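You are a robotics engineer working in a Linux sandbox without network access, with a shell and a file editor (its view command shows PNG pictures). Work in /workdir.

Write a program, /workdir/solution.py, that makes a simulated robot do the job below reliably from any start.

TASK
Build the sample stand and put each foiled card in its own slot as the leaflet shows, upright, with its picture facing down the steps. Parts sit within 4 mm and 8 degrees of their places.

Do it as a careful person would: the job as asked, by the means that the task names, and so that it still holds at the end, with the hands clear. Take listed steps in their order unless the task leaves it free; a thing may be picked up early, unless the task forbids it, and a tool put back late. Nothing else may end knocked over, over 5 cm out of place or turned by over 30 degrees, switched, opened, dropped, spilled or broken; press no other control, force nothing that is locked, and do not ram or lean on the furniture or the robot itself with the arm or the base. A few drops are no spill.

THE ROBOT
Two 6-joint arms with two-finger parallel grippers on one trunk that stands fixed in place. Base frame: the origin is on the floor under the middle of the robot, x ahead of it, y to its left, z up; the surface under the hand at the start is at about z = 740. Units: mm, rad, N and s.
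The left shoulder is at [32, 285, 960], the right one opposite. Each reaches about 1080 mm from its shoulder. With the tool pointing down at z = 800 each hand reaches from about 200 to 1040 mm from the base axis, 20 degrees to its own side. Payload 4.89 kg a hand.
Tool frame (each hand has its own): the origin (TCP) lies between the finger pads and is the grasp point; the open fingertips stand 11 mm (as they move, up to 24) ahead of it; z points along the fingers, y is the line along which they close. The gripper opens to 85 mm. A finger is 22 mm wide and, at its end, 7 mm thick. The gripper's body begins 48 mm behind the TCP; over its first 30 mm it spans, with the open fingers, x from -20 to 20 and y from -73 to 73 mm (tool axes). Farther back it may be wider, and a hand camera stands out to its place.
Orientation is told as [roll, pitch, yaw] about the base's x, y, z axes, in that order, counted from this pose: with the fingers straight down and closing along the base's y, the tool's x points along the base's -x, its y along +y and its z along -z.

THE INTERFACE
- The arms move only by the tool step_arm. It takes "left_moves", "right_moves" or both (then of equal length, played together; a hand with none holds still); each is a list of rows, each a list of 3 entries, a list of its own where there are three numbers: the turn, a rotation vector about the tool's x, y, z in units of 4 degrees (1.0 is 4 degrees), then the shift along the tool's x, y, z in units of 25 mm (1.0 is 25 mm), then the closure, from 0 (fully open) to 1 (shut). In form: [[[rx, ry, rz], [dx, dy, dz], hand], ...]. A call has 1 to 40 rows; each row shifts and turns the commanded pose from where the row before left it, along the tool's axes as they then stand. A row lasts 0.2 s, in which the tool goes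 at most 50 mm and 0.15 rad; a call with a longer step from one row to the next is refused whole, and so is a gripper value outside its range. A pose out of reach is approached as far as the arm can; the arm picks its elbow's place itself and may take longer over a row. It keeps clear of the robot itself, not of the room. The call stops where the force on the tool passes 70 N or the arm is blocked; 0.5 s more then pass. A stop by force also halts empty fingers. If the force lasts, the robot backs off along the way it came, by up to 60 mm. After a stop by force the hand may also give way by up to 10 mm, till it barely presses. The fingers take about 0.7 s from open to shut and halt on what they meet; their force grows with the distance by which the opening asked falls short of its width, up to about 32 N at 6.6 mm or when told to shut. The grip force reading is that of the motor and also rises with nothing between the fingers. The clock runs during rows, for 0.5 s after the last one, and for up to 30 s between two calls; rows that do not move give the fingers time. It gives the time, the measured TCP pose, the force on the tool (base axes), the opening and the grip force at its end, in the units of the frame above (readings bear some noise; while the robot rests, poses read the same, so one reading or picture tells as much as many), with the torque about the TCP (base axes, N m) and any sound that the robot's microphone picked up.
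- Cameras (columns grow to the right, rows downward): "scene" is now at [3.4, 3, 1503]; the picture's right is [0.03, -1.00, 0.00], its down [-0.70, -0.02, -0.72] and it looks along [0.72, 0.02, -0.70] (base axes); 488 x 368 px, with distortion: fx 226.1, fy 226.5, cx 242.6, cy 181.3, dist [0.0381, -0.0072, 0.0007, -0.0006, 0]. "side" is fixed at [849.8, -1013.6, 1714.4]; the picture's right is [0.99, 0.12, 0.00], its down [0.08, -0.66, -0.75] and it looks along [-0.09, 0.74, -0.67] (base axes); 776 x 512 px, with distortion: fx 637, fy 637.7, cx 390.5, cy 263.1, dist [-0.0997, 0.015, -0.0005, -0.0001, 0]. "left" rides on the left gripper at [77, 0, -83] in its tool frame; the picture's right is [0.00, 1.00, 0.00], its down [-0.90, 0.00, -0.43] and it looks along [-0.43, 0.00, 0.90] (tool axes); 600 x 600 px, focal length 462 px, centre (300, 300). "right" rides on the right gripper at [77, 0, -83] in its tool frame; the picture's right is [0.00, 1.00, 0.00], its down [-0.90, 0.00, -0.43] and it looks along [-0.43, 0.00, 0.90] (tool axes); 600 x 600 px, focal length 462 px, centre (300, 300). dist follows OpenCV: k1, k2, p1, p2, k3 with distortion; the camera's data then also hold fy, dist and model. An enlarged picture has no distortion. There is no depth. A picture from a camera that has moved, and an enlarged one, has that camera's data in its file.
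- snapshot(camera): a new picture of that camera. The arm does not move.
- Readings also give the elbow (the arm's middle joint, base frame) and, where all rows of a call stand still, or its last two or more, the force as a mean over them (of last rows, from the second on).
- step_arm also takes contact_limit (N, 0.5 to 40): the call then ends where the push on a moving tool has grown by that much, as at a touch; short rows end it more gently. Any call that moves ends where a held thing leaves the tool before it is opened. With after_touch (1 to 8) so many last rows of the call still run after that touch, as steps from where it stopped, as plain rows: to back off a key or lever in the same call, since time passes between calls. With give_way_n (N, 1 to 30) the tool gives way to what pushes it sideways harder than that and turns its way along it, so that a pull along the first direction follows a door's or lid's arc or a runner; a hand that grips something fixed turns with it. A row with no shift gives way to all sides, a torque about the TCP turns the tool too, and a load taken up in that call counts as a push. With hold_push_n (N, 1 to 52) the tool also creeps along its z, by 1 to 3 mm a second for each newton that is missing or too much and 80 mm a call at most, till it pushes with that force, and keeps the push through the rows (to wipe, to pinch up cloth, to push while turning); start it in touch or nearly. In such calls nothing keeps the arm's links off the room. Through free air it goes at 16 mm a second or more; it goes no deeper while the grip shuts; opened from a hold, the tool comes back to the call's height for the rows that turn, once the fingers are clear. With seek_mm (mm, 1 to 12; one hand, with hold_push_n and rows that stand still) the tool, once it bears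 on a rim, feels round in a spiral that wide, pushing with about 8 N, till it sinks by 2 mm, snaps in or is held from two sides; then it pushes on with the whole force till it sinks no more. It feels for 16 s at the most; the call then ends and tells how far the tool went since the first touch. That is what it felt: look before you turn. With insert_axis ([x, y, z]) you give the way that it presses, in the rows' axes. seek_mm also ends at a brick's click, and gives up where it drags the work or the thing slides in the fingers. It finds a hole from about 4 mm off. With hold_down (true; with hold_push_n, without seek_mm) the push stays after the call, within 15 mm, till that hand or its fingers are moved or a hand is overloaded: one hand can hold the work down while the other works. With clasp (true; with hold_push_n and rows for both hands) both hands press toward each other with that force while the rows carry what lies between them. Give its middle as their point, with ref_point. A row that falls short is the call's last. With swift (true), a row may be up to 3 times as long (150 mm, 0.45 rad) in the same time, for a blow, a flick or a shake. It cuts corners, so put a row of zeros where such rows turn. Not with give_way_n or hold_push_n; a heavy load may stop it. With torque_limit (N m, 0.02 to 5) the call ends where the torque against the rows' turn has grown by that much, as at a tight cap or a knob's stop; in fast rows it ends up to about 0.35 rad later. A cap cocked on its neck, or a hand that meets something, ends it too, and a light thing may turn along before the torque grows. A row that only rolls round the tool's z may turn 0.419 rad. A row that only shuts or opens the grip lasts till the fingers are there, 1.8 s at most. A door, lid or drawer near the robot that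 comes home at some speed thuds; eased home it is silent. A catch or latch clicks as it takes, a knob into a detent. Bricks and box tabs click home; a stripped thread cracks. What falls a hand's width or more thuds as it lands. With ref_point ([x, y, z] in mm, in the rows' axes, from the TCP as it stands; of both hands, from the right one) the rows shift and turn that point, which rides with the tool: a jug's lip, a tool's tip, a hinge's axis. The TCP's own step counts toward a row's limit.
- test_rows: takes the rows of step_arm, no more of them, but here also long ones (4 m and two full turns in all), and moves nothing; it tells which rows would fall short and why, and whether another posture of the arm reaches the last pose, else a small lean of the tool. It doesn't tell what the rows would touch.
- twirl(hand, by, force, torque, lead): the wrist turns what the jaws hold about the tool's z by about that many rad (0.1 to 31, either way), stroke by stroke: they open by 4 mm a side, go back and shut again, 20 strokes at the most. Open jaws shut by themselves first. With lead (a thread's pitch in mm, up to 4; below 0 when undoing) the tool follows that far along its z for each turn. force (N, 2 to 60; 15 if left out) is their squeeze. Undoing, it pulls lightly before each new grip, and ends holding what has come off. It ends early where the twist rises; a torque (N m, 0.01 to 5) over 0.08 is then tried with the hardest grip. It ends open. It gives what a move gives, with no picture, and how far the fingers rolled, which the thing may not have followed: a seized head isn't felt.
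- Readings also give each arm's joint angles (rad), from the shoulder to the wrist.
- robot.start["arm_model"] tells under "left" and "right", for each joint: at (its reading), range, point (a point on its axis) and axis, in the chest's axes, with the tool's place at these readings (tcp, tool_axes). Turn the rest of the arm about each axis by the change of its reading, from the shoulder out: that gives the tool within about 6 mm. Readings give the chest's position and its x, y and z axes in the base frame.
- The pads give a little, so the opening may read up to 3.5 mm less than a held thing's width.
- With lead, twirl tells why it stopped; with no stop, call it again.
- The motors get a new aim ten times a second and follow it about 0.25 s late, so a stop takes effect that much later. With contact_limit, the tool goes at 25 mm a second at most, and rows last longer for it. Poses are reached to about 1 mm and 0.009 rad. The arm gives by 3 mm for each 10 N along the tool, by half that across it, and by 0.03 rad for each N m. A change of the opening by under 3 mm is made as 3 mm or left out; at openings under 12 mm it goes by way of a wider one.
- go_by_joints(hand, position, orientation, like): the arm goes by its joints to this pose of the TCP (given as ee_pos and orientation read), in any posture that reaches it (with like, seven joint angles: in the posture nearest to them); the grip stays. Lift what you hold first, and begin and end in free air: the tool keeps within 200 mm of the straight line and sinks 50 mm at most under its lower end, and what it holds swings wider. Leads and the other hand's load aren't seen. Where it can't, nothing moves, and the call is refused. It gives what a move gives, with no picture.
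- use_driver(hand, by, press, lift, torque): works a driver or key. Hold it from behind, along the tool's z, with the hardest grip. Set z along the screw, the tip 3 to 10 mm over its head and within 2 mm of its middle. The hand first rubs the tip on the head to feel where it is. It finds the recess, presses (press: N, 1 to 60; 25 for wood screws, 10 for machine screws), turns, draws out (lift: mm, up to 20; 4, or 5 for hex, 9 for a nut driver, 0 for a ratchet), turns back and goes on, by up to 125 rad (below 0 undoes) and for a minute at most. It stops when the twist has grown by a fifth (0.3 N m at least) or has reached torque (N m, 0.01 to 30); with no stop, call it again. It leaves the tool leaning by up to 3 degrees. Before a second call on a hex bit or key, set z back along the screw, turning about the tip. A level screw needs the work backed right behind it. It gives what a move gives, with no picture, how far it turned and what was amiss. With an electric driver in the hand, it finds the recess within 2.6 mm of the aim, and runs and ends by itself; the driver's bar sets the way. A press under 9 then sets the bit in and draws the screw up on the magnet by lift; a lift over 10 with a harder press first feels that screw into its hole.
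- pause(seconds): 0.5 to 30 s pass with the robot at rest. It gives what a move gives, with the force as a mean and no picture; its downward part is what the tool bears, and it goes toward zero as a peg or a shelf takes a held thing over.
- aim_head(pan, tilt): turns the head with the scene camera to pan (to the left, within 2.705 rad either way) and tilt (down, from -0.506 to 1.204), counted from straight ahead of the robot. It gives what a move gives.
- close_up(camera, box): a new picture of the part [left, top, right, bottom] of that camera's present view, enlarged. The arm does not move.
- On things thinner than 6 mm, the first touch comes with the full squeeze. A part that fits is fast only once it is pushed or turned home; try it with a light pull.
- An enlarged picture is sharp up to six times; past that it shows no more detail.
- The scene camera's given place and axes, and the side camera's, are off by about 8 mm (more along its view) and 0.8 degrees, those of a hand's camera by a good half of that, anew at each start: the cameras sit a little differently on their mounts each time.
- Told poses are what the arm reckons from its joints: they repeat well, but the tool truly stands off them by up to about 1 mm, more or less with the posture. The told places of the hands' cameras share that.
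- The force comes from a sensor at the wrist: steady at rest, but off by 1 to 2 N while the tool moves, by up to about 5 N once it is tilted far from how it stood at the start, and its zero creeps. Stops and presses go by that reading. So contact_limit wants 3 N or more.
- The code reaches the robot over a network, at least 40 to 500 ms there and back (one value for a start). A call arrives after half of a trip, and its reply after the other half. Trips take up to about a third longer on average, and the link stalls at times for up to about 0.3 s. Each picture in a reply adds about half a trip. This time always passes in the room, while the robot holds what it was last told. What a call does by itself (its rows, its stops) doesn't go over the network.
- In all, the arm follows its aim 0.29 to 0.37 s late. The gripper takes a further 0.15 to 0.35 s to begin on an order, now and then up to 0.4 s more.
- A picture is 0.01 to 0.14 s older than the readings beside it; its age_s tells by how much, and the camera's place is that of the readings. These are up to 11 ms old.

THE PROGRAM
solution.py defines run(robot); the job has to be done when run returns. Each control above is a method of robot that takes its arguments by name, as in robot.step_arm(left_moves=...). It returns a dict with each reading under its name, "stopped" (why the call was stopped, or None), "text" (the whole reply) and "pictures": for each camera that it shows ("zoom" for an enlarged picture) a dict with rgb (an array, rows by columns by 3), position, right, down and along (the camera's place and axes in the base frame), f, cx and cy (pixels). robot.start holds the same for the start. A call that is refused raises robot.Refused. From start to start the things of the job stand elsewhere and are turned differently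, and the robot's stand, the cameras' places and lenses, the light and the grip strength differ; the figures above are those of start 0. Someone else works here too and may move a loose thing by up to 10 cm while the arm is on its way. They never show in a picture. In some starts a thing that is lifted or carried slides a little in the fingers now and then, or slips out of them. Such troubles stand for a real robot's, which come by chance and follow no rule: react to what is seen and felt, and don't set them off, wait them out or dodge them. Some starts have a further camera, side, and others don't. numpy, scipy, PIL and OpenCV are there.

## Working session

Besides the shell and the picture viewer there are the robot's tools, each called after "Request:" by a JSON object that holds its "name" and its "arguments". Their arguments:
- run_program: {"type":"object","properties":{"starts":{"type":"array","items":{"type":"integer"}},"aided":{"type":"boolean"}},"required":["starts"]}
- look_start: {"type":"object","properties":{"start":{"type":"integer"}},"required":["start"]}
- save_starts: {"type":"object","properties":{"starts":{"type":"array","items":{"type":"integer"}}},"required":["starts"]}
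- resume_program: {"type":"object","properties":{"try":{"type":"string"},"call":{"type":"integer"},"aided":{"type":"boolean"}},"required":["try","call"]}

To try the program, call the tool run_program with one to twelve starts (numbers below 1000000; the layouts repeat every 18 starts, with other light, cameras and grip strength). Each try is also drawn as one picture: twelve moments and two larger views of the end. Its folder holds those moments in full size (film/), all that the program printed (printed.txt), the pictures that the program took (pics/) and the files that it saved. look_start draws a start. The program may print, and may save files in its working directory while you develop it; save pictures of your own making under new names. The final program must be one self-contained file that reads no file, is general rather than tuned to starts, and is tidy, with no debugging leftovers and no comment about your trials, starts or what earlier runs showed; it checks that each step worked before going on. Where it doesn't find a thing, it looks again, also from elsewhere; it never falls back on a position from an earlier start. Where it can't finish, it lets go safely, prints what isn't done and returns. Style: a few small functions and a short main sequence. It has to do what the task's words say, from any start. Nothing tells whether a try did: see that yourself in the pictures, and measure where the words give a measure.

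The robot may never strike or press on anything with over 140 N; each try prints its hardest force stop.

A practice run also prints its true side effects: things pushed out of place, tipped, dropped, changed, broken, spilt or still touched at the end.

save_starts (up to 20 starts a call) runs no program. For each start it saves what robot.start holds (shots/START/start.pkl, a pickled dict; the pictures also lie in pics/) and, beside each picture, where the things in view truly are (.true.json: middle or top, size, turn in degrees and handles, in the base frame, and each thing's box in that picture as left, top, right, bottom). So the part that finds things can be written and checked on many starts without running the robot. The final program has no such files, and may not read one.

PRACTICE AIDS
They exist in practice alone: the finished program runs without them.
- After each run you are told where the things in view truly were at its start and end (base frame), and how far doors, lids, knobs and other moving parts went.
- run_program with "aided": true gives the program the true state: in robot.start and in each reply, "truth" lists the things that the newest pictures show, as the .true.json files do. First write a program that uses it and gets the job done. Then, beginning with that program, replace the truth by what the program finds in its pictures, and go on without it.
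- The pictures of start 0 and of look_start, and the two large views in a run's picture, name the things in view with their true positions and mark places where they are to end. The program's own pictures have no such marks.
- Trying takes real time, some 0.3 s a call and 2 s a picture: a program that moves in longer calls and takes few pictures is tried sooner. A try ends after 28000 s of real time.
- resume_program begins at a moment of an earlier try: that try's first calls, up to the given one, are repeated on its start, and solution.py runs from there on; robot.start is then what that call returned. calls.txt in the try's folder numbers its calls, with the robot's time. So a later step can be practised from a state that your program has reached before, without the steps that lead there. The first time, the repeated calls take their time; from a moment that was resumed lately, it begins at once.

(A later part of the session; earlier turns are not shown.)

```bash
cd /workdir; ls runs; for r in runs/00[4-6]*; do echo $r; cut -c1-200 $r/printed.txt; done
```

```text
002_start0
003_start0
004_start0
004_start14
004_start8
runs/004_start0
   #3 fit(1 views) board 0.53 d=8.22 -9.69 0.00 0.00 0.00 0.35 | plinth 1.00 d=-11.41 -1.81 -0.00 0.00 0.00 -0.38
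   #9 fit(3 views) cam 0.00 d=0.31 1.50 -1.51 0.36 0.03 0.31 | plinth 0.94 d=3.65 -17.97 2.12 -0.00 0.00 -0.01
   #9 fit(3 views) cam 0.00 d=-0.39 0.44 1.24 0.16 0.07 -0.17 | plinth 0.92 d=0.31 0.13 -1.48 0.01 0.00 0.19
   #20 fit(3 views) cam 0.00 d=-0.64 1.53 3.45 0.02 -0.09 -0.35 | plinth 0.90 d=-0.62 0.27 -2.62 0.00 0.00 0.56
   #20 fit(3 views) cam 0.00 d=-0.83 -0.22 1.61 0.06 0.12 0.23 | plinth 0.89 d=0.23 -0.14 -1.74 -0.00 0.01 -0.24
   #24 fit(10 views) board 0.27 d=-6.00 -2.45 0.54 0.01 0.01 -0.33
   #24 fit(2 views) card 0.17 d=-2.14 -0.78 0.04 0.09 0.04 0.15 | 0.17 0.38 0.37 0.43 0.12 0.25 0.39 0.48 0.30 0.10
Traceback (most recent call last):
  File "solution.py", line 763, in run
    try: _run(rec)
         ~~~~^^^^^
  File "solution.py", line 718, in run
    survey(bench)
    ~~~~~~^^^^^^^
  File "solution.py", line 756, in survey
    _survey(bench)
    ~~~~~~~^^^^^^^
  File "solution.py", line 711, in survey
    fit([overview], bench.things, {bench.head: (8, 8, 8, 1, 1, 1)}, [bench.board, bench.plinth], (60, 15, 5))
    ~~~^^^^^^^^^^^^^^^^^^^^^^^^^^^^^^^^^^^^^^^^^^^^^^^^^^^^^^^^^^^^^^^^^^^^^^^^^^^^^^^^^^^^^^^^^^^^^^^^^^^^^^
TypeError: fit() takes from 3 to 4 positional arguments but 5 were given

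cpu 1.9 calls 25
runs/004_start14
   #3 fit(1 views) board 0.66 d=-4.17 -9.50 -0.00 -0.00 0.00 0.27 | plinth 0.90 d=-11.89 -2.34 -0.00 0.00 0.00 0.31
   #9 fit(3 views) cam 0.00 d=-0.87 4.27 -3.74 -0.28 -0.29 -0.25 | plinth 0.94 d=-4.46 15.81 3.47 0.00 0.00 0.12
   #9 fit(3 views) cam 0.00 d=1.52 0.73 1.04 0.19 -0.25 0.14 | plinth 0.94 d=-0.14 -0.25 -1.13 0.01 0.01 -0.19
   #20 fit(3 views) cam 0.00 d=-1.30 -3.48 -1.43 0.15 -0.10 -0.69 | plinth 0.88 d=-0.42 -1.25 -2.47 0.00 0.00 -0.11
   #20 fit(3 views) cam 0.00 d=-0.64 0.34 1.28 0.13 0.10 0.00 | plinth 0.88 d=0.06 0.08 -1.48 -0.01 0.01 -0.01
   #24 fit(10 views) board 0.57 d=-0.63 3.57 1.33 0.11 -0.01 -0.16
   #24 fit(2 views) card 0.80 d=-0.74 -0.29 -0.22 -0.31 -0.07 0.67 | 0.80 0.96 0.96 0.97 0.95 0.96 0.95 0.96 0.93 0.07
Traceback (most recent call last):
  File "solution.py", line 763, in run
    try: _run(rec)
         ~~~~^^^^^
  File "solution.py", line 718, in run
    survey(bench)
    ~~~~~~^^^^^^^
  File "solution.py", line 756, in survey
    _survey(bench)
    ~~~~~~~^^^^^^^
  File "solution.py", line 711, in survey
    fit([overview], bench.things, {bench.head: (8, 8, 8, 1, 1, 1)}, [bench.board, bench.plinth], (60, 15, 5))
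    ~~~^^^^^^^^^^^^^^^^^^^^^^^^^^^^^^^^^^^^^^^^^^^^^^^^^^^^^^^^^^^^^^^^^^^^^^^^^^^^^^^^^^^^^^^^^^^^^^^^^^^^^^
TypeError: fit() takes from 3 to 4 positional arguments but 5 were given

cpu 2.2 calls 25
runs/004_start8
   #3 fit(1 views) board 0.77 d=-4.28 -4.92 0.00 -0.00 -0.00 0.07 | plinth 1.00 d=-7.16 -1.95 0.00 -0.00 -0.00 -0.35
   #9 fit(3 views) cam 0.00 d=2.63 -1.98 -0.03 0.49 0.56 -0.47 | plinth 0.91 d=5.35 2.17 1.44 -0.00 0.00 0.93
   #9 fit(3 views) cam 0.00 d=1.35 0.09 1.65 0.11 -0.22 0.15 | plinth 0.90 d=-0.22 -0.28 -1.62 0.01 0.01 -0.18
   #20 fit(3 views) cam 0.00 d=-2.40 5.75 0.82 0.19 0.23 -0.25 | plinth 0.91 d=-0.30 -0.23 3.99 0.00 0.00 -0.29
   #20 fit(3 views) cam 0.00 d=0.00 0.55 1.06 0.15 -0.01 0.10 | plinth 0.91 d=0.17 -0.09 -1.19 -0.00 0.01 -0.11
   #24 fit(10 views) board 0.60 d=1.59 -2.97 -1.66 -0.07 0.00 0.02
   #24 fit(2 views) card 0.77 d=0.59 0.72 1.24 0.23 0.05 -0.42 | 0.77 0.85 0.94 0.96 0.89 0.73 0.82 0.94 0.85 0.10
Traceback (most recent call last):
  File "solution.py", line 763, in run
    try: _run(rec)
         ~~~~^^^^^
  File "solution.py", line 718, in run
    survey(bench)
    ~~~~~~^^^^^^^
  File "solution.py", line 756, in survey
    _survey(bench)
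    ~~~~~~~^^^^^^^
  File "solution.py", line 711, in survey
    fit([overview], bench.things, {bench.head: (8, 8, 8, 1, 1, 1)}, [bench.board, bench.plinth], (60, 15, 5))
    ~~~^^^^^^^^^^^^^^^^^^^^^^^^^^^^^^^^^^^^^^^^^^^^^^^^^^^^^^^^^^^^^^^^^^^^^^^^^^^^^^^^^^^^^^^^^^^^^^^^^^^^^^
TypeError: fit() takes from 3 to 4 positional arguments but 5 were given

cpu 2.2 calls 25
```

```bash
cd /workdir && ls && cat core.py
```

```text
core.py
devhook.py
geo.py
geo2.py
geo3.py
kin.py
lib0.py
mont.py
offline1.py
pics
replay.py
runs
shots
solution.py
start0
summ.py
"""Builds the stepped sample stand and fills it with the nine foiled cards.

Lengths are in mm, angles in degrees, poses are 4 x 4 matrices. A part's own frame has its origin in
the middle of its underside, x along its length, y across it (the way the fingers close) and z up.
"""
import itertools

import cv2
import numpy as np
from numpy.linalg import inv, norm
from scipy.ndimage import gaussian_filter1d, maximum_filter1d
from scipy.optimize import linear_sum_assignment
from scipy.spatial import cKDTree
from scipy.spatial.transform import Rotation

# The leaflet's arrangement: rows from the lowest step up, each from left to right as seen from the front.
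LEAFLET = ((("cream", "flower"), ("blue", "star"), ("black", "wreath")),
           (("black", "star"), ("cream", "wreath"), ("blue", "flower")),
           (("blue", "wreath"), ("black", "flower"), ("cream", "star")))
TABLE_Z = 740.0
SOCKET = 12.0                            # depth of grooves and slots
STEPS = ((-44, 30), (0, 56), (44, 82))   # a cheek's pegs: place along it, height of the tread
PEG_SPAN, SLOT_PITCH = 105.0, 64.0
RACK_SLOTS = [(x, y) for y in (-222, -308) for x in (-100, -50, 0, 50, 100)]


class Trouble(Exception):
    """A step did not work out."""


# ---------------------------------------------------------------- geometry

def shift(x=0.0, y=0.0, z=0.0):
    pose = np.eye(4)
    pose[:3, 3] = x, y, z
    return pose


def turn(x=0.0, y=0.0, z=0.0):
    pose = np.eye(4)
    pose[:3, :3] = Rotation.from_rotvec([x, y, z], degrees=True).as_matrix()
    return pose


def apply(pose, points):
    return np.asarray(points, float) @ pose[:3, :3].T + pose[:3, 3]


def spin_of(pose):
    return Rotation.from_matrix(pose[:3, :3]).as_rotvec(degrees=True)


def heading(direction):
    return np.degrees(np.arctan2(direction[1], direction[0]))


def apart(a, b):
    """Distance and angle between two poses."""
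    return norm(a[:3, 3] - b[:3, 3]), norm(spin_of(inv(a) @ b))


def solids(placed):
    """Centres, axes and half sizes of the boxes in a list of (pose, boxes)."""
    return (np.vstack([apply(pose, boxes.mean(1)) for pose, boxes in placed]),
            np.vstack([np.tile(pose[:3, :3].T, (len(boxes), 1, 1)) for pose, boxes in placed]),
            np.vstack([(boxes[:, 1] - boxes[:, 0]) / 2 for _, boxes in placed]))


def gap(first, second):
    """A lower bound of the distance between two sets of solids, by separating axes."""
    (centre_a, axes_a, half_a), (centre_b, axes_b, half_b) = first, second
    a, b = np.broadcast_arrays(axes_a[:, None], axes_b[None])
    axes = np.concatenate([a, b, np.cross(a[:, :, :, None], b[:, :, None]).reshape(*a.shape[:2], 9, 3)], 2)
    axes /= np.maximum(norm(axes, axis=3, keepdims=True), 1e-6)
    spans = (abs(axes @ a.swapaxes(2, 3)) @ half_a[:, None, :, None]
             + abs(axes @ b.swapaxes(2, 3)) @ half_b[None, :, :, None])
    return (abs(axes @ (centre_b[None] - centre_a[:, None])[..., None]) - spans).max(2).min()


def hidden(points, eye, blockers):
    """Which of the points lie behind one of the solids, seen from the eye."""
    result = np.zeros(len(points), bool)
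    for centre, axes, half in zip(*blockers):
        origin, ray = axes @ (eye - centre), (points - eye) @ axes.T + 1e-9
        near, far = (0.05 - half - origin) / ray, (half - 0.05 - origin) / ray
        enter, leave = np.minimum(near, far).max(1), np.maximum(near, far).min(1)
        result |= (enter < leave) & (enter < 1) & (leave > 0)
    return result


# ---------------------------------------------------------------- models of the parts and the gripper

def box(x, y, length, width, bottom, top):
    return (x - length / 2, y - width / 2, bottom), (x + length / 2, y + width / 2, top)


def loop(corners):
    return list(zip(corners, corners[1:] + corners[:1]))


def rectangle(x, y, length, width, z):
    return loop([(x + i * length / 2, y + j * width / 2, z) for i, j in ((-1, -1), (1, -1), (1, 1), (-1, 1))])


def circle(x, radius, z):
    return loop([(x + radius * np.cos(a), radius * np.sin(a), z) for a in np.arange(10) * np.pi / 5])


def prism(profile, width):
    near, far = ([(x, y, z) for x, z in profile] for y in (-width / 2, width / 2))
    return loop(near) + loop(far) + list(zip(near, far))


def block(length, width, height):
    return prism([(-length / 2, 0), (length / 2, 0), (length / 2, height), (-length / 2, height)], width)


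class Shape:
    """Boxes that fill a thing, and points along its edges with the edges' directions."""

    def __init__(self, name, boxes, edges, spacing=2.5):
        self.name, self.boxes = name, np.array(boxes, float)
        self.size = np.ptp(self.boxes.reshape(-1, 3), axis=0)
        points, tangents = [], []
        for a, b in np.array(edges, float):
            count = max(2, round(norm(b - a) / spacing))
            points += [a + (b - a) * (i + 1) / (count + 1) for i in range(count)]
            tangents += [(b - a) / norm(b - a)] * count
        self.points, self.tangents = np.array(points), np.array(tangents)


BOARD = Shape("board", [box(0, 0, 320, 720, 0, 12), box(0, -265, 250, 160, 12, 24)],
              rectangle(0, 0, 320, 720, 12), 8)
PLINTH = Shape("plinth", [box(0, 0, 156, 250, 0, 18)],
               block(156, 250, 18) + [e for y in (-PEG_SPAN, PEG_SPAN) for e in rectangle(0, y, 133.5, 13.5, 18)], 4)
CHEEK = Shape("cheek", [box(x / 2 + 22, 0, 88 - x, 12, 0, z) for x, z in STEPS]
              + [box(x, 0, 7, 7, z, z + 11) for x, z in STEPS],
              prism([(-66, 0), (66, 0), (66, 82), (22, 82), (22, 56), (-22, 56), (-22, 30), (-66, 30)], 12))
RAIL = Shape("rail", [box(0, 0, 234, 20, 0, 18)],
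             block(234, 20, 18) + circle(-PEG_SPAN, 3.85, 18) + circle(PEG_SPAN, 3.85, 18)
             + [e for i in (-1, 0, 1) for e in rectangle(i * SLOT_PITCH, 0, 56.2, 3.3, 18)])
CARD = Shape("card", [box(0, 0, 55, 2, 0, 75)], block(55, 2, 75))
OPEN_PADS = Shape("pads", [box(0, 0, 1, 1, -70, -69)],
                  [((11, s * y, -22), (11, s * y, 6)) for s in (-1, 1) for y in (44.15, 49.25)], 1)
DOWN = turn(y=180)
HAND_CAMERA = shift(77, 0, -83) @ turn(y=-25.5) @ turn(z=90)


def fingertip(opening):
    """How far the fingertips stand ahead of the TCP."""
    return np.sqrt(57.5 ** 2 - (opening / 2 - 5.6) ** 2) - 33.5


def gripper_boxes(opening):
    """The gripper in its tool frame: exact pads, and the rest with a margin."""
    tip, inner = fingertip(opening), opening / 2
    boxes = [box(0, 0, 84, 84, -260, -72), box(0, 0, 44, 138 + opening / 6, -100, -46),
             box(70, 0, 66, 34, -125, -76), box(-50, 0, 30, 40, -140, -90)]
    for side in (-1, 1):
        boxes += [box(0, side * (inner + 3.5), 22, 7, tip - 36, tip),
                  box(0, side * (inner + 10), 18, 8, tip - 36, tip - 10),
                  box(0, side * (inner + 11), 40, 20, tip - 50, tip - 35),
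                  box(0, side * (inner + 21), 44, 36, -50, tip - 45)]
    return np.array(boxes)


class Thing:
    """A part or a camera's mount. While a hand holds it, its pose counts in that hand's tool frame."""

    def __init__(self, shape, pose, holder=None):
        self.shape, self.pose, self.holder = shape, pose, holder
        self.pivot = np.zeros(3)   # the point about which it is likely to turn
        self.label = None          # a card's colour and motif

    def world(self, view=None):
        if self.holder is None:
            return self.pose
        return (view.tools[self.holder] if view else self.holder.pose) @ self.pose


# ---------------------------------------------------------------- pictures

class View:
    """A picture, the camera that took it, and how the hands stood."""

    def __init__(self, picture, base, mount, hands):
        self.rgb = picture["rgb"][..., :3].astype(np.float32)
        self.image = 16 * np.sqrt(self.rgb + 5)
        self.focal, self.centre = picture["f"], np.array([picture["cx"], picture["cy"]]) - 0.5
        self.base, self.mount = base, mount
        self.tools = {hand: hand.pose for hand in hands}
        self.grippers = [(hand.pose, gripper_boxes(hand.opening)) for hand in hands]

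    @property
    def camera(self):
        return self.base @ self.mount.pose

    def project(self, points):
        local = apply(inv(self.camera), points)
        return local[..., :2] / np.maximum(local[..., 2:], 1) * self.focal + self.centre

    def contains(self, pixels, margin=3):
        return ((pixels > margin) & (pixels < np.array(self.rgb.shape[1::-1]) - 1 - margin)).all(-1)

    def blockers(self, things):
        """Whatever may hide an edge; the box round the camera itself does not."""
        own = [(pose, boxes[~((abs(apply(inv(pose), self.camera[:3, 3]) - boxes.mean(1))
                               < np.ptp(boxes, axis=1) / 2 + 8).all(1))]) for pose, boxes in self.grippers]
        return solids(own + [(t.world(self), t.shape.boxes) for t in things])


def sample(image, pixels, outside=0.0):
    pixels = np.clip(pixels, -9, 9999).astype(np.float32)
    return cv2.remap(image, pixels[..., 0], pixels[..., 1], cv2.INTER_LINEAR, borderValue=(outside,) * 3)


def edge_lines(view, thing, chosen=slice(None)):
    """Where a thing's edge points should be in a view: in space, in pixels, and the normals there."""
    pose, shape = thing.world(view), thing.shape
    points = apply(pose, shape.points[chosen])
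    pixels = view.project(points)
    along = view.project(points + 0.1 * shape.tangents[chosen] @ pose[:3, :3].T) - pixels
    return points, pixels, along[:, ::-1] * (1, -1) / (norm(along, axis=1, keepdims=True) + 1e-9)


def clear_edges(view, things):
    """For each thing, those of its edge points that are in sight and not crowded by another edge."""
    points, pixels, normals = (np.vstack(part) for part in zip(*(edge_lines(view, t) for t in things)))
    pads = np.concatenate([[t.shape is OPEN_PADS] * len(t.shape.points) for t in things])
    good = view.contains(pixels)
    good[good] = pads[good] | ~hidden(points[good], view.camera[:3, 3], view.blockers(things))
    index = np.flatnonzero(good)
    i, j = index[cKDTree(pixels[index]).query_pairs(8, output_type="ndarray")].T
    across = abs(((pixels[i] - pixels[j]) * normals[i]).sum(1))
    crowded = (abs((normals[i] * normals[j]).sum(1)) > 0.97) & (across > 0.9) & (across < 2.8)
    good[i[crowded]] = good[j[crowded]] = False
    pieces = np.split(good, np.cumsum([len(t.shape.points) for t in things])[:-1])
    return {thing: np.flatnonzero(piece) for thing, piece in zip(things, pieces)}


def best_slide(strength, offsets, normals, reach):
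    """How far each edge moves under the shift in the picture that lays the most edges on strong ones."""
    answer = maximum_filter1d(strength / (strength + 8), 3 + 2 * int(reach / 8), axis=1)
    steps = np.linspace(-reach, reach, 2 * int(min(reach, 20)) + 3)
    slides = np.array([s for s in itertools.product(steps, steps) if np.hypot(*s) <= reach])
    columns = np.rint((slides @ normals.T - offsets[0]) / (offsets[1] - offsets[0])).astype(int)
    scores = answer[np.arange(len(normals)), columns].mean(1) * (1 - 0.12 * norm(slides, axis=1) / reach)
    return normals @ slides[scores.argmax()]


def match_edges(view, thing, chosen, reach):
    """The picture's edges within reach (mm) of the model's: which points have one, where, and its normal."""
    points, pixels, normals = edge_lines(view, thing, chosen)
    reach = max(reach * view.focal / np.median(norm(points - view.camera[:3, 3], axis=1)), 1.0)
    offsets = np.arange(-np.ceil(reach) - 5, np.ceil(reach) + 5.1, 0.5)
    across = pixels[:, None] + normals[:, None] * offsets[:, None]
    profile = sum(sample(view.image, across + k * normals[:, None, ::-1] * (1, -1)) for k in (-1, 0, 1)) / 3
    strength = 2 * norm(gaussian_filter1d(profile, 1.3, axis=1, order=1), axis=2) * view.contains(across)
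    expected = best_slide(strength, offsets, normals, reach) if reach > 2.5 else np.zeros(len(pixels))
    left, peak, right = strength[:, :-2], strength[:, 1:-1], strength[:, 2:]
    gate = max(1.5, reach / 5)
    worth = peak * np.exp(-0.5 * ((offsets[1:-1] - expected[:, None]) / gate) ** 2)
    worth *= (peak >= left) & (peak > right) & (left * right > 0)
    pick = np.arange(len(pixels)), worth.argmax(1)
    bend = np.minimum(left[pick] - 2 * peak[pick] + right[pick], -1e-6)
    found = offsets[1:-1][pick[1]] + 0.25 * (left[pick] - right[pick]) / bend
    good = worth[pick] > 2.5
    return chosen[good], (pixels + normals * found[:, None])[good], normals[good], gate


def edge_terms(view, thing, match, loose):
    """The misses of matched edges in pixels, and how they change as each of the loose things moves."""
    chosen, found, normals, _ = match
    to_camera = inv(view.camera) @ thing.world(view)
    local = apply(to_camera, thing.shape.points[chosen])
    flat = local[:, :2] / local[:, 2:]
    misses = ((flat * view.focal + view.centre - found) * normals).sum(1)
    slope = np.c_[normals, -(normals * flat).sum(1)] * view.focal / local[:, 2:]
    changes = np.zeros((len(chosen), len(loose), 6))
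    for k, item in enumerate(loose):
        if item is thing:
            own = slope @ to_camera[:3, :3]
            changes[:, k] = np.c_[own, np.radians(np.cross(thing.shape.points[chosen] - thing.pivot, own))]
        elif item is view.mount:
            changes[:, k] = -np.c_[slope, np.radians(np.cross(local, slope))]
    return misses, changes.reshape(len(chosen), 6 * len(loose))


def fit(views, things, loose, anchors=(), reaches=(4, 1.5, 0)):
    """Moves the loose things and mounts until the models' edges lie on those in the views.

    loose gives each one's doubt along and about its own axes; anchors are matched but stay as they are.
    Returns for each matched thing the share of its visible edges that the views bear out.
    """
    stiffness = np.concatenate(list(loose.values())) ** -2.0
    first, state = [item.pose for item in loose], np.zeros(len(stiffness))
    matched = [item for item in (*loose, *anchors) if item.shape]
    for reach in reaches:
        sight = {view: clear_edges(view, things) for view in views}
        matches = [(view, t, match_edges(view, t, sight[view][t], reach))
                   for view in views for t in matched if len(sight[view][t]) > 8]
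        for slack in (4, 2, 1, 1, 1):
            normal, pull = np.diag(stiffness), stiffness * state
            for view, thing, match in matches:
                misses, changes = edge_terms(view, thing, match, loose)
                weights = 0.5 / (1 + (misses / (slack * match[3] / 3)) ** 2)
                normal, pull = normal + changes.T * weights @ changes, pull + changes.T @ (weights * misses)
            state = state - np.linalg.solve(normal, pull)
            for item, pose, change in zip(loose, first, state.reshape(-1, 6)):
                item.pose = pose @ shift(*item.pivot + change[:3]) @ turn(*change[3:]) @ shift(*-item.pivot)
< truncated lines 328-429 >
...obes) - (*GRID[0, 0], LAYERS[0])) / (CELL, CELL, 6)
        i, j, k = np.clip(np.rint(index).astype(int), 0, np.array(cells.shape)[[1, 2, 0]] - 1).transpose(2, 0, 1)
        scores.append(cells[k, i, j] @ weights)
    scores = np.array(scores)
    while scores.size and scores.max() > 0.35:
        turned, at = np.unravel_index(scores.argmax(), scores.shape)
        yield shift(*places[at]) @ turn(z=yaws[turned]) @ rest
        offset = apply(inv(shift(*places[at]) @ turn(z=yaws[turned])), places)
        scores[:, (abs(offset[:, 0]) < 50) & (abs(offset[:, 1]) < 14)] = 0


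def card_face(views, card, things):
    """The upper part of a card's face at 1 mm a pixel, from the view that shows the most of it."""
    x, z = np.meshgrid(np.arange(22, -23, -1), np.arange(70, 29, -1))
    points = apply(card.pose, np.stack([x, np.full(x.shape, 1.2), z], -1))

    def shown(view):
        pixels = view.project(points)
        seen = ~hidden(points.reshape(-1, 3), view.camera[:3, 3], view.blockers(things)) & view.contains(pixels).ravel()
        return seen.mean() ** 6 * cv2.contourArea(pixels[[0, 0, -1, -1], [0, -1, -1, 0]].astype(np.float32))

    view = max(views, key=shown)
    return sample(view.rgb, view.project(points)) / np.percentile(view.rgb[..., 1], 70), x, z


def likeness(face, x, z):
    """How well a card's face agrees with each colour and each motif."""
    paper = np.median(face.reshape(-1, 3), axis=0)
    foil = cv2.GaussianBlur(norm(face - paper, axis=2).astype(np.float32), (0, 0), 1.2)
    radius, level = np.hypot(x, z - 49.5), abs(z - 49.5)
    motifs = {"wreath": abs(radius - 14.5) < 3,
              "star": (radius < 6) | ((radius < 14) & (np.minimum(abs(x), level) < 1.5)),
              "flower": (np.hypot(x, z - 57) < 8) | ((abs(x) < 9) & (abs(z - 37 - abs(x) / 2) < 2))}
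    scores = {name: np.corrcoef(foil.ravel(), mask.ravel())[0, 1] for name, mask in motifs.items()}
    blue = -3 * warmth(paper)
    return {**scores, "blue": blue, "cream": paper[0] - blue / 2, "black": 0.7 - paper[2] - blue / 2}


def label_cards(views, cards, things):
    labels = [label for row in LEAFLET for label in row]
    scores = [likeness(*card_face(views, card, things)) for card in cards]
    table = [[score[colour] + score[motif] for colour, motif in labels] for score in scores]
    for i, j in zip(*linear_sum_assignment(table, maximize=True)):
        cards[i].label = labels[j]


# ---------------------------------------------------------------- the robot

class Hand:
    """One arm with its gripper and camera."""

    def __init__(self, start, name):
        self.name, self.side = name, 1 if name == "left" else -1
        self.shoulder = np.add(start["arm_model"][name]["point"][0], start["chest position"])
        self.mount = Thing(None, HAND_CAMERA)
        self.home = shift(560, self.side * 430, TABLE_Z + 290) @ DOWN
        self.closure = 0.0
        self.read(start)

    def read(self, reply):
        self.pose = shift(*reply[self.name + "_ee_pos"])
        self.pose[:3, :3] = Rotation.from_euler("xyz", reply[self.name + "_orientation"]).as_matrix() @ DOWN[:3, :3]
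        self.opening = max(0.0, reply[self.name + "_gripper_width"])

    def posture(self, pose):
        """The reach that is left at a pose, and the angle of the last joint there."""
        wrist = pose[:3, 3] - 242 * pose[:3, 2] - self.shoulder
        bearing = np.radians(heading(wrist)) + self.side * np.arcsin(127 / max(norm(wrist[:2]), 127))
        axis = np.array([-np.sin(bearing), np.cos(bearing), 0])
        link = np.cross(pose[:3, 2], axis)
        link /= norm(link)
        spare = 817 - norm(np.cross(wrist - 100 * link, axis))
        return spare, np.degrees(np.arctan2(pose[:3, 1] @ link, -pose[:3, 0] @ link))

    def reaches(self, pose, margin):
        spare, roll = self.posture(pose)
        return spare > margin and abs(roll) < 168

    def drawn_in(self, pose, margin=15):
        """The pose, moved toward the shoulder as far as it takes to reach it."""
        inward = self.shoulder[:2] - pose[:2, 3]
        for _ in range(60):
            if self.posture(pose)[0] > margin:
                break
            pose = shift(*5 * inward / norm(inward)) @ pose
        return pose

    def rows(self, poses, stride):
        """step_arm rows that lead from the present pose through the given ones."""
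        rows, now = [], self.pose
        for goal in poses:
            spin, way = spin_of(inv(now) @ goal), goal[:3, 3] - now[:3, 3]
            count = int(max(norm(way) / stride, norm(spin) / 8)) + 1
            for _ in range(count):
                rows.append([(spin / count / 4).tolist(), (way @ now[:3, :3] / count / 25).tolist(), self.closure])
                now = shift(*way / count) @ now @ turn(*spin / count)
        return rows


class Bench:
    """The robot and what it knows of the things on the table."""

    def __init__(self, robot):
        self.robot = robot
        self.left, self.right = self.hands = [Hand(robot.start, name) for name in ("left", "right")]
        self.head = Thing(None, np.eye(4))
        self.board = self.plinth = None
        self.things = []
        self.built = {}   # the parts in the stand, by their place

    def loose(self, shape):
        return [t for t in self.things if t.shape is shape and t not in self.built.values()]

    def step(self, hand, rows, **options):
        """Plays rows and returns why they were stopped, if they were."""
        for first in range(0, len(rows), 40):
            reply = self.robot.step_arm(**{hand.name + "_moves": rows[first:first + 40]}, **options)
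            for each in self.hands:
                each.read(reply)
            if reply["stopped"]:
                return reply["stopped"]
        return None

    def move(self, hand, *poses, stride=40):
        stopped = self.step(hand, hand.rows(poses, stride) + [[[0, 0, 0], [0, 0, 0], hand.closure]])
        if stopped:
            raise Trouble(f"the {hand.name} hand was stopped: {stopped}")

    def settle(self, hand, pose):
        """Goes to a nearby pose and takes out what the arm falls short by."""
        for _ in range(4):
            self.move(hand, pose, stride=15)
            distance, angle = apart(hand.pose, pose)
            if distance < 0.25 and angle < 0.12:
                break

    def grip(self, hand, opening):
        hand.closure = float(np.clip(1 - opening / 85, 0, 1))
        self.step(hand, [[[0, 0, 0], [0, 0, 0], hand.closure]] * 2)

    def look(self, hand):
        return View(self.robot.snapshot(camera=hand.name)["pictures"][hand.name], hand.pose, hand.mount, self.hands)

    def watch(self, point, width):
        """An enlarged picture from the head of a field about this wide round a point."""
        scene = self.robot.start["pictures"]["scene"]
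        camera = shift(*scene["position"])
        camera[:3, :3] = Rotation.from_matrix(np.c_[scene["right"], scene["down"], scene["along"]]).as_matrix()
        view = View(scene, camera, self.head, self.hands)
        size = np.array(scene["rgb"].shape[1::-1])
        field = size * np.clip(width / norm(point - camera[:3, 3]) * view.focal / size[0], 1 / 6, 1)
        corner = np.clip(view.project(point) - field / 2, 0, size - field)
        reply = self.robot.close_up(camera="scene", box=np.rint([*corner, *corner + field]).astype(int).tolist())
        return View(reply["pictures"]["zoom"], camera, self.head, self.hands)

    def obstacles(self, skip=()):
        table = np.eye(4), np.array([box(1000, 0, 1000, 2000, TABLE_Z - 50, TABLE_Z)])
        return solids([table] + [(t.pose, t.shape.boxes) for t in self.things if t not in skip and not t.holder])


# ---------------------------------------------------------------- moving about

def paths(hand, start, goal):
    """Ways between two poses, lowest first: up, across while turning about the vertical, and down."""
    swing = (heading(goal[:2, 1]) - heading(start[:2, 1]) + 180) % 360 - 180
    tilt = spin_of(inv(start) @ turn(z=-swing) @ goal)
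    wanted = hand.posture(start)[1] - hand.posture(goal)[1]
    swing = min((swing - 360, swing, swing + 360), key=lambda s: abs(s - wanted))
    for rise, bow in itertools.product((0, 20, 45, 75, 110), (0, 1, -1)):
        height = max(start[2, 3], goal[2, 3]) + rise
        count = int(max(norm(goal[:2, 3] - start[:2, 3]) / 30, abs(swing) / 7.5, norm(tilt) / 7.5)) + 1
        path = []
        for t in np.linspace(0, 1, count + 1):
            share = np.clip((t * (1 + abs(bow)) - (bow < 0), t * (1 + abs(bow)) - (bow > 0)), 0, 1)
            pose = turn(z=swing * t) @ start @ turn(*tilt * t)
            pose[:3, 3] = *start[:2, 3] + share * (goal[:2, 3] - start[:2, 3]), height
            path.append(hand.drawn_in(pose, min(12, hand.posture(start)[0] - 1, hand.posture(goal)[0] - 1)))
        yield path + [goal]


def free(path, load, obstacles, margin):
    """Whether boxes that ride with the tool keep off the obstacles all along a path."""
    for a, b in zip(path, path[1:]):
        for t in np.linspace(1, 0, int(norm(b[:3, 3] - a[:3, 3]) / 20) + 1, endpoint=False):
            tool = shift(*(t - 1) * (b[:3, 3] - a[:3, 3])) @ b
            if gap(solids([(tool @ pose, boxes) for pose, boxes in load]), obstacles) < margin:
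                return False
    return True


def route(hand, start, goal, load, obstacles):
    """The first way that keeps clear, or as clear as its own ends are."""
    ends = min(gap(solids([(end @ pose, boxes) for pose, boxes in load]), obstacles) for end in (start, goal))
    for path in paths(hand, start, goal):
        across = path[:-1]
        if (all(abs(hand.posture(pose)[1]) < 173 for pose in path) and free(across[:1] + across, load, obstacles, 12)
                and all(free(leg, load, obstacles, min(ends - 1, 4)) for leg in ([start, path[0]], path[-2:]))):
            return path
    return None


def travel(bench, hand, goal, opening=None):
    """Takes a hand to a pose through free air, setting empty fingers to an opening on the way."""
    load = [(np.eye(4), gripper_boxes(w)) for w in {hand.opening, opening or hand.opening}]
    load += [(t.pose, t.shape.boxes) for t in bench.things if t.holder is hand]
    path = route(hand, hand.pose, goal, load, bench.obstacles())
    if path is None:
        raise Trouble(f"no free way for the {hand.name} hand")
    if opening:
        hand.closure = max(0.0, 1 - opening / 85)
    bench.move(hand, *path)


def park(bench, *hands):
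    for hand in hands:
        if apart(hand.pose, hand.home)[0] > 20:
            travel(bench, hand, hand.home)


def visit(bench, hand, frame, stations):
    """Views from stations given as (x, y, z, yaw, lean) in a frame, with the other hand out of the way."""
    park(bench, *(other for other in bench.hands if other is not hand))
    views = []
    for x, y, z, yaw, lean in stations:
        travel(bench, hand, hand.drawn_in(frame @ shift(x, y, z) @ turn(z=yaw) @ turn(y=-lean) @ DOWN, 25), 85)
        views.append(bench.look(hand))
    return views


# ---------------------------------------------------------------- the survey

LYING = (8, 8, 0.5, 0.2, 0.2, 5)        # doubts along and about a thing's axes, for fit()
TUMBLED = (8, 8, 6, 12, 3, 5)
HEAD = (3, 3, 3, 0.3, 0.3, 0.3)


def calibrate(bench, hand):
    """Looks at the plinth from three sides to find how the hand's camera really sits."""
    side = hand.side
    views = visit(bench, hand, bench.plinth.pose, [(-50, side * 120, 220, -side * 90, 0),
                                                   (-130, side * 40, 230, 0, 0), (-50, side * 40, 200, side * 90, -10)])
    pads = Thing(OPEN_PADS, np.eye(4), hand)
    board = inv(bench.plinth.pose) @ bench.board.pose
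    loose = {hand.mount: (4, 4, 4, 0.6, 0.6, 0.6), bench.plinth: (30, 30, 5, 0.02, 0.02, 4)}
    fit(views, [bench.plinth], loose, reaches=(70, 20, 8, 3))
    if fit(views, [bench.plinth, pads], loose, [pads], reaches=(3, 1.5, 0))[bench.plinth] < 0.4:
        raise Trouble("the plinth was not recognised")
    bench.board.pose = bench.plinth.pose @ board
    return views


def identify(bench, views, shape, pose):
    """The thing of that shape near a proposed pose, if the views bear one out."""
    best, best_share = None, 0.5
    for roll, doubt in ((0, LYING), (20, TUMBLED), (-20, TUMBLED)):
        thing = Thing(shape, pose @ shift(z=6 * abs(roll) / 20) @ turn(x=roll))
        share = fit(views, bench.things + [thing], {thing: doubt}, reaches=(10, 4, 1.5, 0))[thing]
        if share > best_share + 0.03:
            best, best_share = thing, share
        if best_share > 0.7:
            break
    return best


def find_parts(bench, views):
    """Replaces the loose cheeks and rails by those that the views show."""
    bench.things = [t for t in bench.things if t not in bench.loose(CHEEK) + bench.loose(RAIL)]
    cells = carve(views, bench.things)
    for shape, count in ((CHEEK, 2), (RAIL, 3)):
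        for pose in itertools.islice(proposals(cells, shape, [bench.board, bench.plinth]), 8):
            same = [t for t in bench.things if t.shape is shape]
            if len(same) == count:
                break
            thing = identify(bench, views, shape, pose)
            if thing and not any(within(shape, apply(inv(t.world()) @ thing.pose, [(0, 0, 9)]), 3)[0] for t in same):
                bench.things.append(thing)


def find_cards(bench, views):
    """Looks into each slot of the rack and tells the cards apart."""
    cards = [Thing(CARD, bench.board.pose @ shift(x, y, 12) @ turn(z=90)) for x, y in RACK_SLOTS]
    shares = fit(views, bench.things + cards, dict.fromkeys(cards, (2, 2, 0.5, 1, 0.5, 1)))
    cards = [card for card in sorted(cards, key=shares.get)[1:] if shares[card] > 0.4]
    bench.things += cards
    label_cards(views, cards, bench.things)


def survey(bench):
    for hand in bench.hands:
        bench.move(hand, *next(paths(hand, hand.pose, hand.home)))
    overview = bench.watch(np.array([830, 0, TABLE_Z]), 1150)
    bench.board, bench.plinth = bench.things = list(find_board_and_plinth(overview))
    fit([overview], bench.things, dict.fromkeys(bench.things, (20, 20, 0.01, 0.01, 0.01, 4)), reaches=(25, 8, 3))
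    left = calibrate(bench, bench.left)
    left += visit(bench, bench.left, bench.board.pose, [(-60, 200, 290, 0, -15), (-130, 310, 260, 0, 0)])
    right = calibrate(bench, bench.right)
    rack = visit(bench, bench.right, bench.board.pose, [(-20, -265, 220, 0, 0), (-130, -265, 210, 0, 0)])
    fit(left + right + rack, bench.things, {bench.board: (20, 20, 3, 0.05, 0.05, 3)}, reaches=(30, 8, 3, 0))
    find_cards(bench, rack)
    fit([overview], bench.things, {bench.head: (8, 8, 8, 1, 1, 1)}, [bench.board, bench.plinth], (60, 15, 5))
    find_parts(bench, left + right + [overview])
    fit([overview], bench.things, {bench.head: HEAD}, bench.things)


def run(robot):
    bench = Bench(robot)
    survey(bench)
```

```bash
cd /workdir && cat devhook.py && cat replay.py && cat mont.py && cat summ.py && ls runs runs/004_start0
```

```text
# ================= development harness (not part of the final program) =================
import pickle as _pickle, time as _time, traceback as _tb
np.set_printoptions(precision=2, suppress=True, linewidth=170)
class _Rec:
    def __init__(s, robot):
        s._r = robot; s.start = robot.start; s.Refused = robot.Refused; s.log = [('start', {}, s._strip(robot.start))]
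    def _strip(s, r):
        r = dict(r)
        if 'pictures' in r:
            r['pictures'] = {c: {**p, 'rgb': cv2.imencode('.png', np.ascontiguousarray(p['rgb']), [cv2.IMWRITE_PNG_COMPRESSION, 1])[1]} for c, p in r['pictures'].items()}
        return r
    def __getattr__(s, name):
        f = getattr(s._r, name)
        def call(**k):
            r = f(**k); s.log.append((name, k, s._strip(r)))
            if r.get('stopped'): print('   #%d STOP' % (len(s.log) - 1), r['stopped'])
            for line in r['text'].splitlines():
                if any(w in line.lower() for w in ('sound', 'heard', 'thud', 'click', 'seek', 'felt')): print('   #%d' % (len(s.log) - 1), line)
            return r
        return call
def _p(pose):
    return '%s %s' % (pose[:3, 3], Rotation.from_matrix(pose[:3, :3]).as_euler('xyz', degrees=True))
_fit = fit; _cur = [None]; _FITHOOK = [None]
def fit(views, things, loose, anchors=(), **k):
    before = {t: t.pose for t in loose}
    out = _fit(views, things, loose, anchors, **k)
    txt = []
    for t in loose:
        d = inv(before[t] @ shift(*t.pivot)) @ t.pose @ shift(*t.pivot)
        txt.append('%s%s %.2f d=%s' % (t.shape.name if t.shape else 'cam', '*' if t.holder else '', out.get(t, 0), ' '.join('%.2f' % v for v in np.r_[d[:3, 3], spin_of(d)])))
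    if len(txt) > 5: txt = txt[:1] + [' '.join('%.2f' % v for v in out.values())]
    print('   #%d fit(%d views)' % (len(_cur[0].log) - 1 if _cur[0] else -1, len(views)), ' | '.join(txt))
    if _FITHOOK[0]: _FITHOOK[0](views, things, loose, anchors, out)
    return out
_survey = survey
def survey(bench):
    _survey(bench)
    for h in bench.hands: print('SURVEY mount', h.name, _p(inv(HAND_CAMERA) @ h.mount.pose))
    print('SURVEY head', _p(bench.head.pose))
    for t in bench.things: print('SURVEY', t.shape.name, t.label, _p(t.pose))
_run = run
def run(robot):
    rec = _cur[0] = _Rec(robot); t0 = _time.process_time()
    try: _run(rec)
    except Exception: print(_tb.format_exc())
    finally:
        print('cpu', round(_time.process_time() - t0, 1), 'calls', len(rec.log))
        _pickle.dump(rec.log, open('log.pkl', 'wb'))
"""replay.py RUN [fit numbers to draw]: runs core.py on the recorded replies"""
import sys,pickle,glob,numpy as np,cv2
from mont import montage
class End(BaseException): pass
def load(run):
    log=pickle.load(open(glob.glob(f'runs/{run}*/log.pkl')[0],'rb'))
    return log
def dec(r):
    r=dict(r)
    if 'pictures' in r: r['pictures']={c:{**p,'rgb':cv2.imdecode(p['rgb'],1)} for c,p in r['pictures'].items()}
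    return r
class Replay:
    Refused=ValueError
    def __init__(s,log,stop=10**9): s.all=log;s.log=[log[0]];s.start=dec(log[0][2]);s.stop=stop
    def __getattr__(s,name):
        def call(**k):
            i=len(s.log)
            if i>=len(s.all) or i>s.stop or s.all[i][0]!=name: print('replay ends at',i,name);raise End
            s.log.append(s.all[i]);return dec(s.all[i][2])
        return call
def module(src=None):
    G={};exec(compile(src or open('core.py').read()+open('devhook.py').read(),'core','exec'),G);return G
def overlay(G,view,things,show=None,k=1.5):
    im=cv2.resize(view.rgb.astype(np.uint8),None,fx=k,fy=k,interpolation=cv2.INTER_CUBIC)
    sight=G['clear_edges'](view,things)
    for t in things:
        if len(sight[t])==0 or (show is not None and t not in show):continue
        _,px,_=G['edge_lines'](view,t,sight[t]);m=G['match_edges'](view,t,sight[t],0)
        ok=set(m[0][abs(G['edge_terms'](view,t,m,[])[0])<1])
        for i,u in zip(sight[t],px):
            cv2.circle(im,tuple((((u+.5)*k-.5)*16).astype(int).tolist()),14,(0,255,0) if i in ok else (255,0,0),-1,cv2.LINE_AA,4)
    return im
if __name__=='__main__':
    own='-own' in sys.argv
    args=[a for a in sys.argv[1:] if a!='-own']
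    G=module(open(glob.glob(f'runs/{args[0]}*/solution.py')[0]).read() if own else None);want=list(map(int,args[1:]));ims={}
    rb=Replay(load(args[0]),max(want) if want else 10**9);G['_cur'][0]=rb
    def hook(views,things,loose,anchors,out):
        n=len(rb.log)-1
        if n in want: ims[n]=[overlay(G,v,things,list(out)) for v in views]
    G['_FITHOOK'][0]=hook
    try:G['_run'](rb)
    except End:pass
    finally:
        if ims: montage([i for n in ims for i in ims[n]],'pics/m.png',min(3,sum(map(len,ims.values()))),660,[n for n in ims for i in ims[n]])
import sys,pickle,numpy as np,cv2
def montage(ims,out,cols=3,size=600,labels=None):
    rows=(len(ims)+cols-1)//cols
    W=np.zeros((rows*size,cols*size,3),np.uint8)
    for i,im in enumerate(ims):
        s=size/max(im.shape[:2]); im=cv2.resize(np.ascontiguousarray(im),None,fx=s,fy=s,interpolation=cv2.INTER_AREA if s<1 else cv2.INTER_CUBIC)
        im=im[:size,:size].copy()
        if labels is not None: cv2.putText(im,str(labels[i]),(5,22),0,0.7,(255,0,255),2)
        W[(i//cols)*size:(i//cols)*size+im.shape[0],(i%cols)*size:(i%cols)*size+im.shape[1]]=im
    cv2.imwrite(out,W[...,::-1])
if __name__=='__main__':
    L=pickle.load(open(sys.argv[1],'rb'));ids=list(map(int,sys.argv[2:]))
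    montage([L[i]['pic']['rgb'] for i in ids],'pics/m.png',labels=ids)
import json,pickle,glob,sys
for i in map(int,sys.argv[1:]):
    s=pickle.load(open(f'shots/{i}/start.pkl','rb'))
    th={}
    for f in glob.glob(f'shots/{i}/pics/*.true.json'):
        for t in json.load(open(f))['things']:
            th[(t['name'],tuple(t['centre']))]=t
    print('==',i,list(s['pictures']),s['left_ee_pos'],s['right_ee_pos'],s['chest position'],s['head pan, tilt'], s['pictures']['scene']['position'], s['pictures']['scene']['f'])
    for k in sorted(th):
        t=th[k]
        if 'sample' in t['name']: continue
        print('  ',t['name'],t['centre'],t['size'],t['yaw'],t['tilt'],t['foot_top_z'])
    print('   cards',[(k[0][:1],k[1][:2],th[k]['yaw']) for k in sorted(th) if 'sample' in k[0]])
runs:
002_start0
003_start0
004_start0
004_start14
004_start8

runs/004_start0:
calls.txt
film
film.png
log.pkl
pics
printed.txt
solution.py
```

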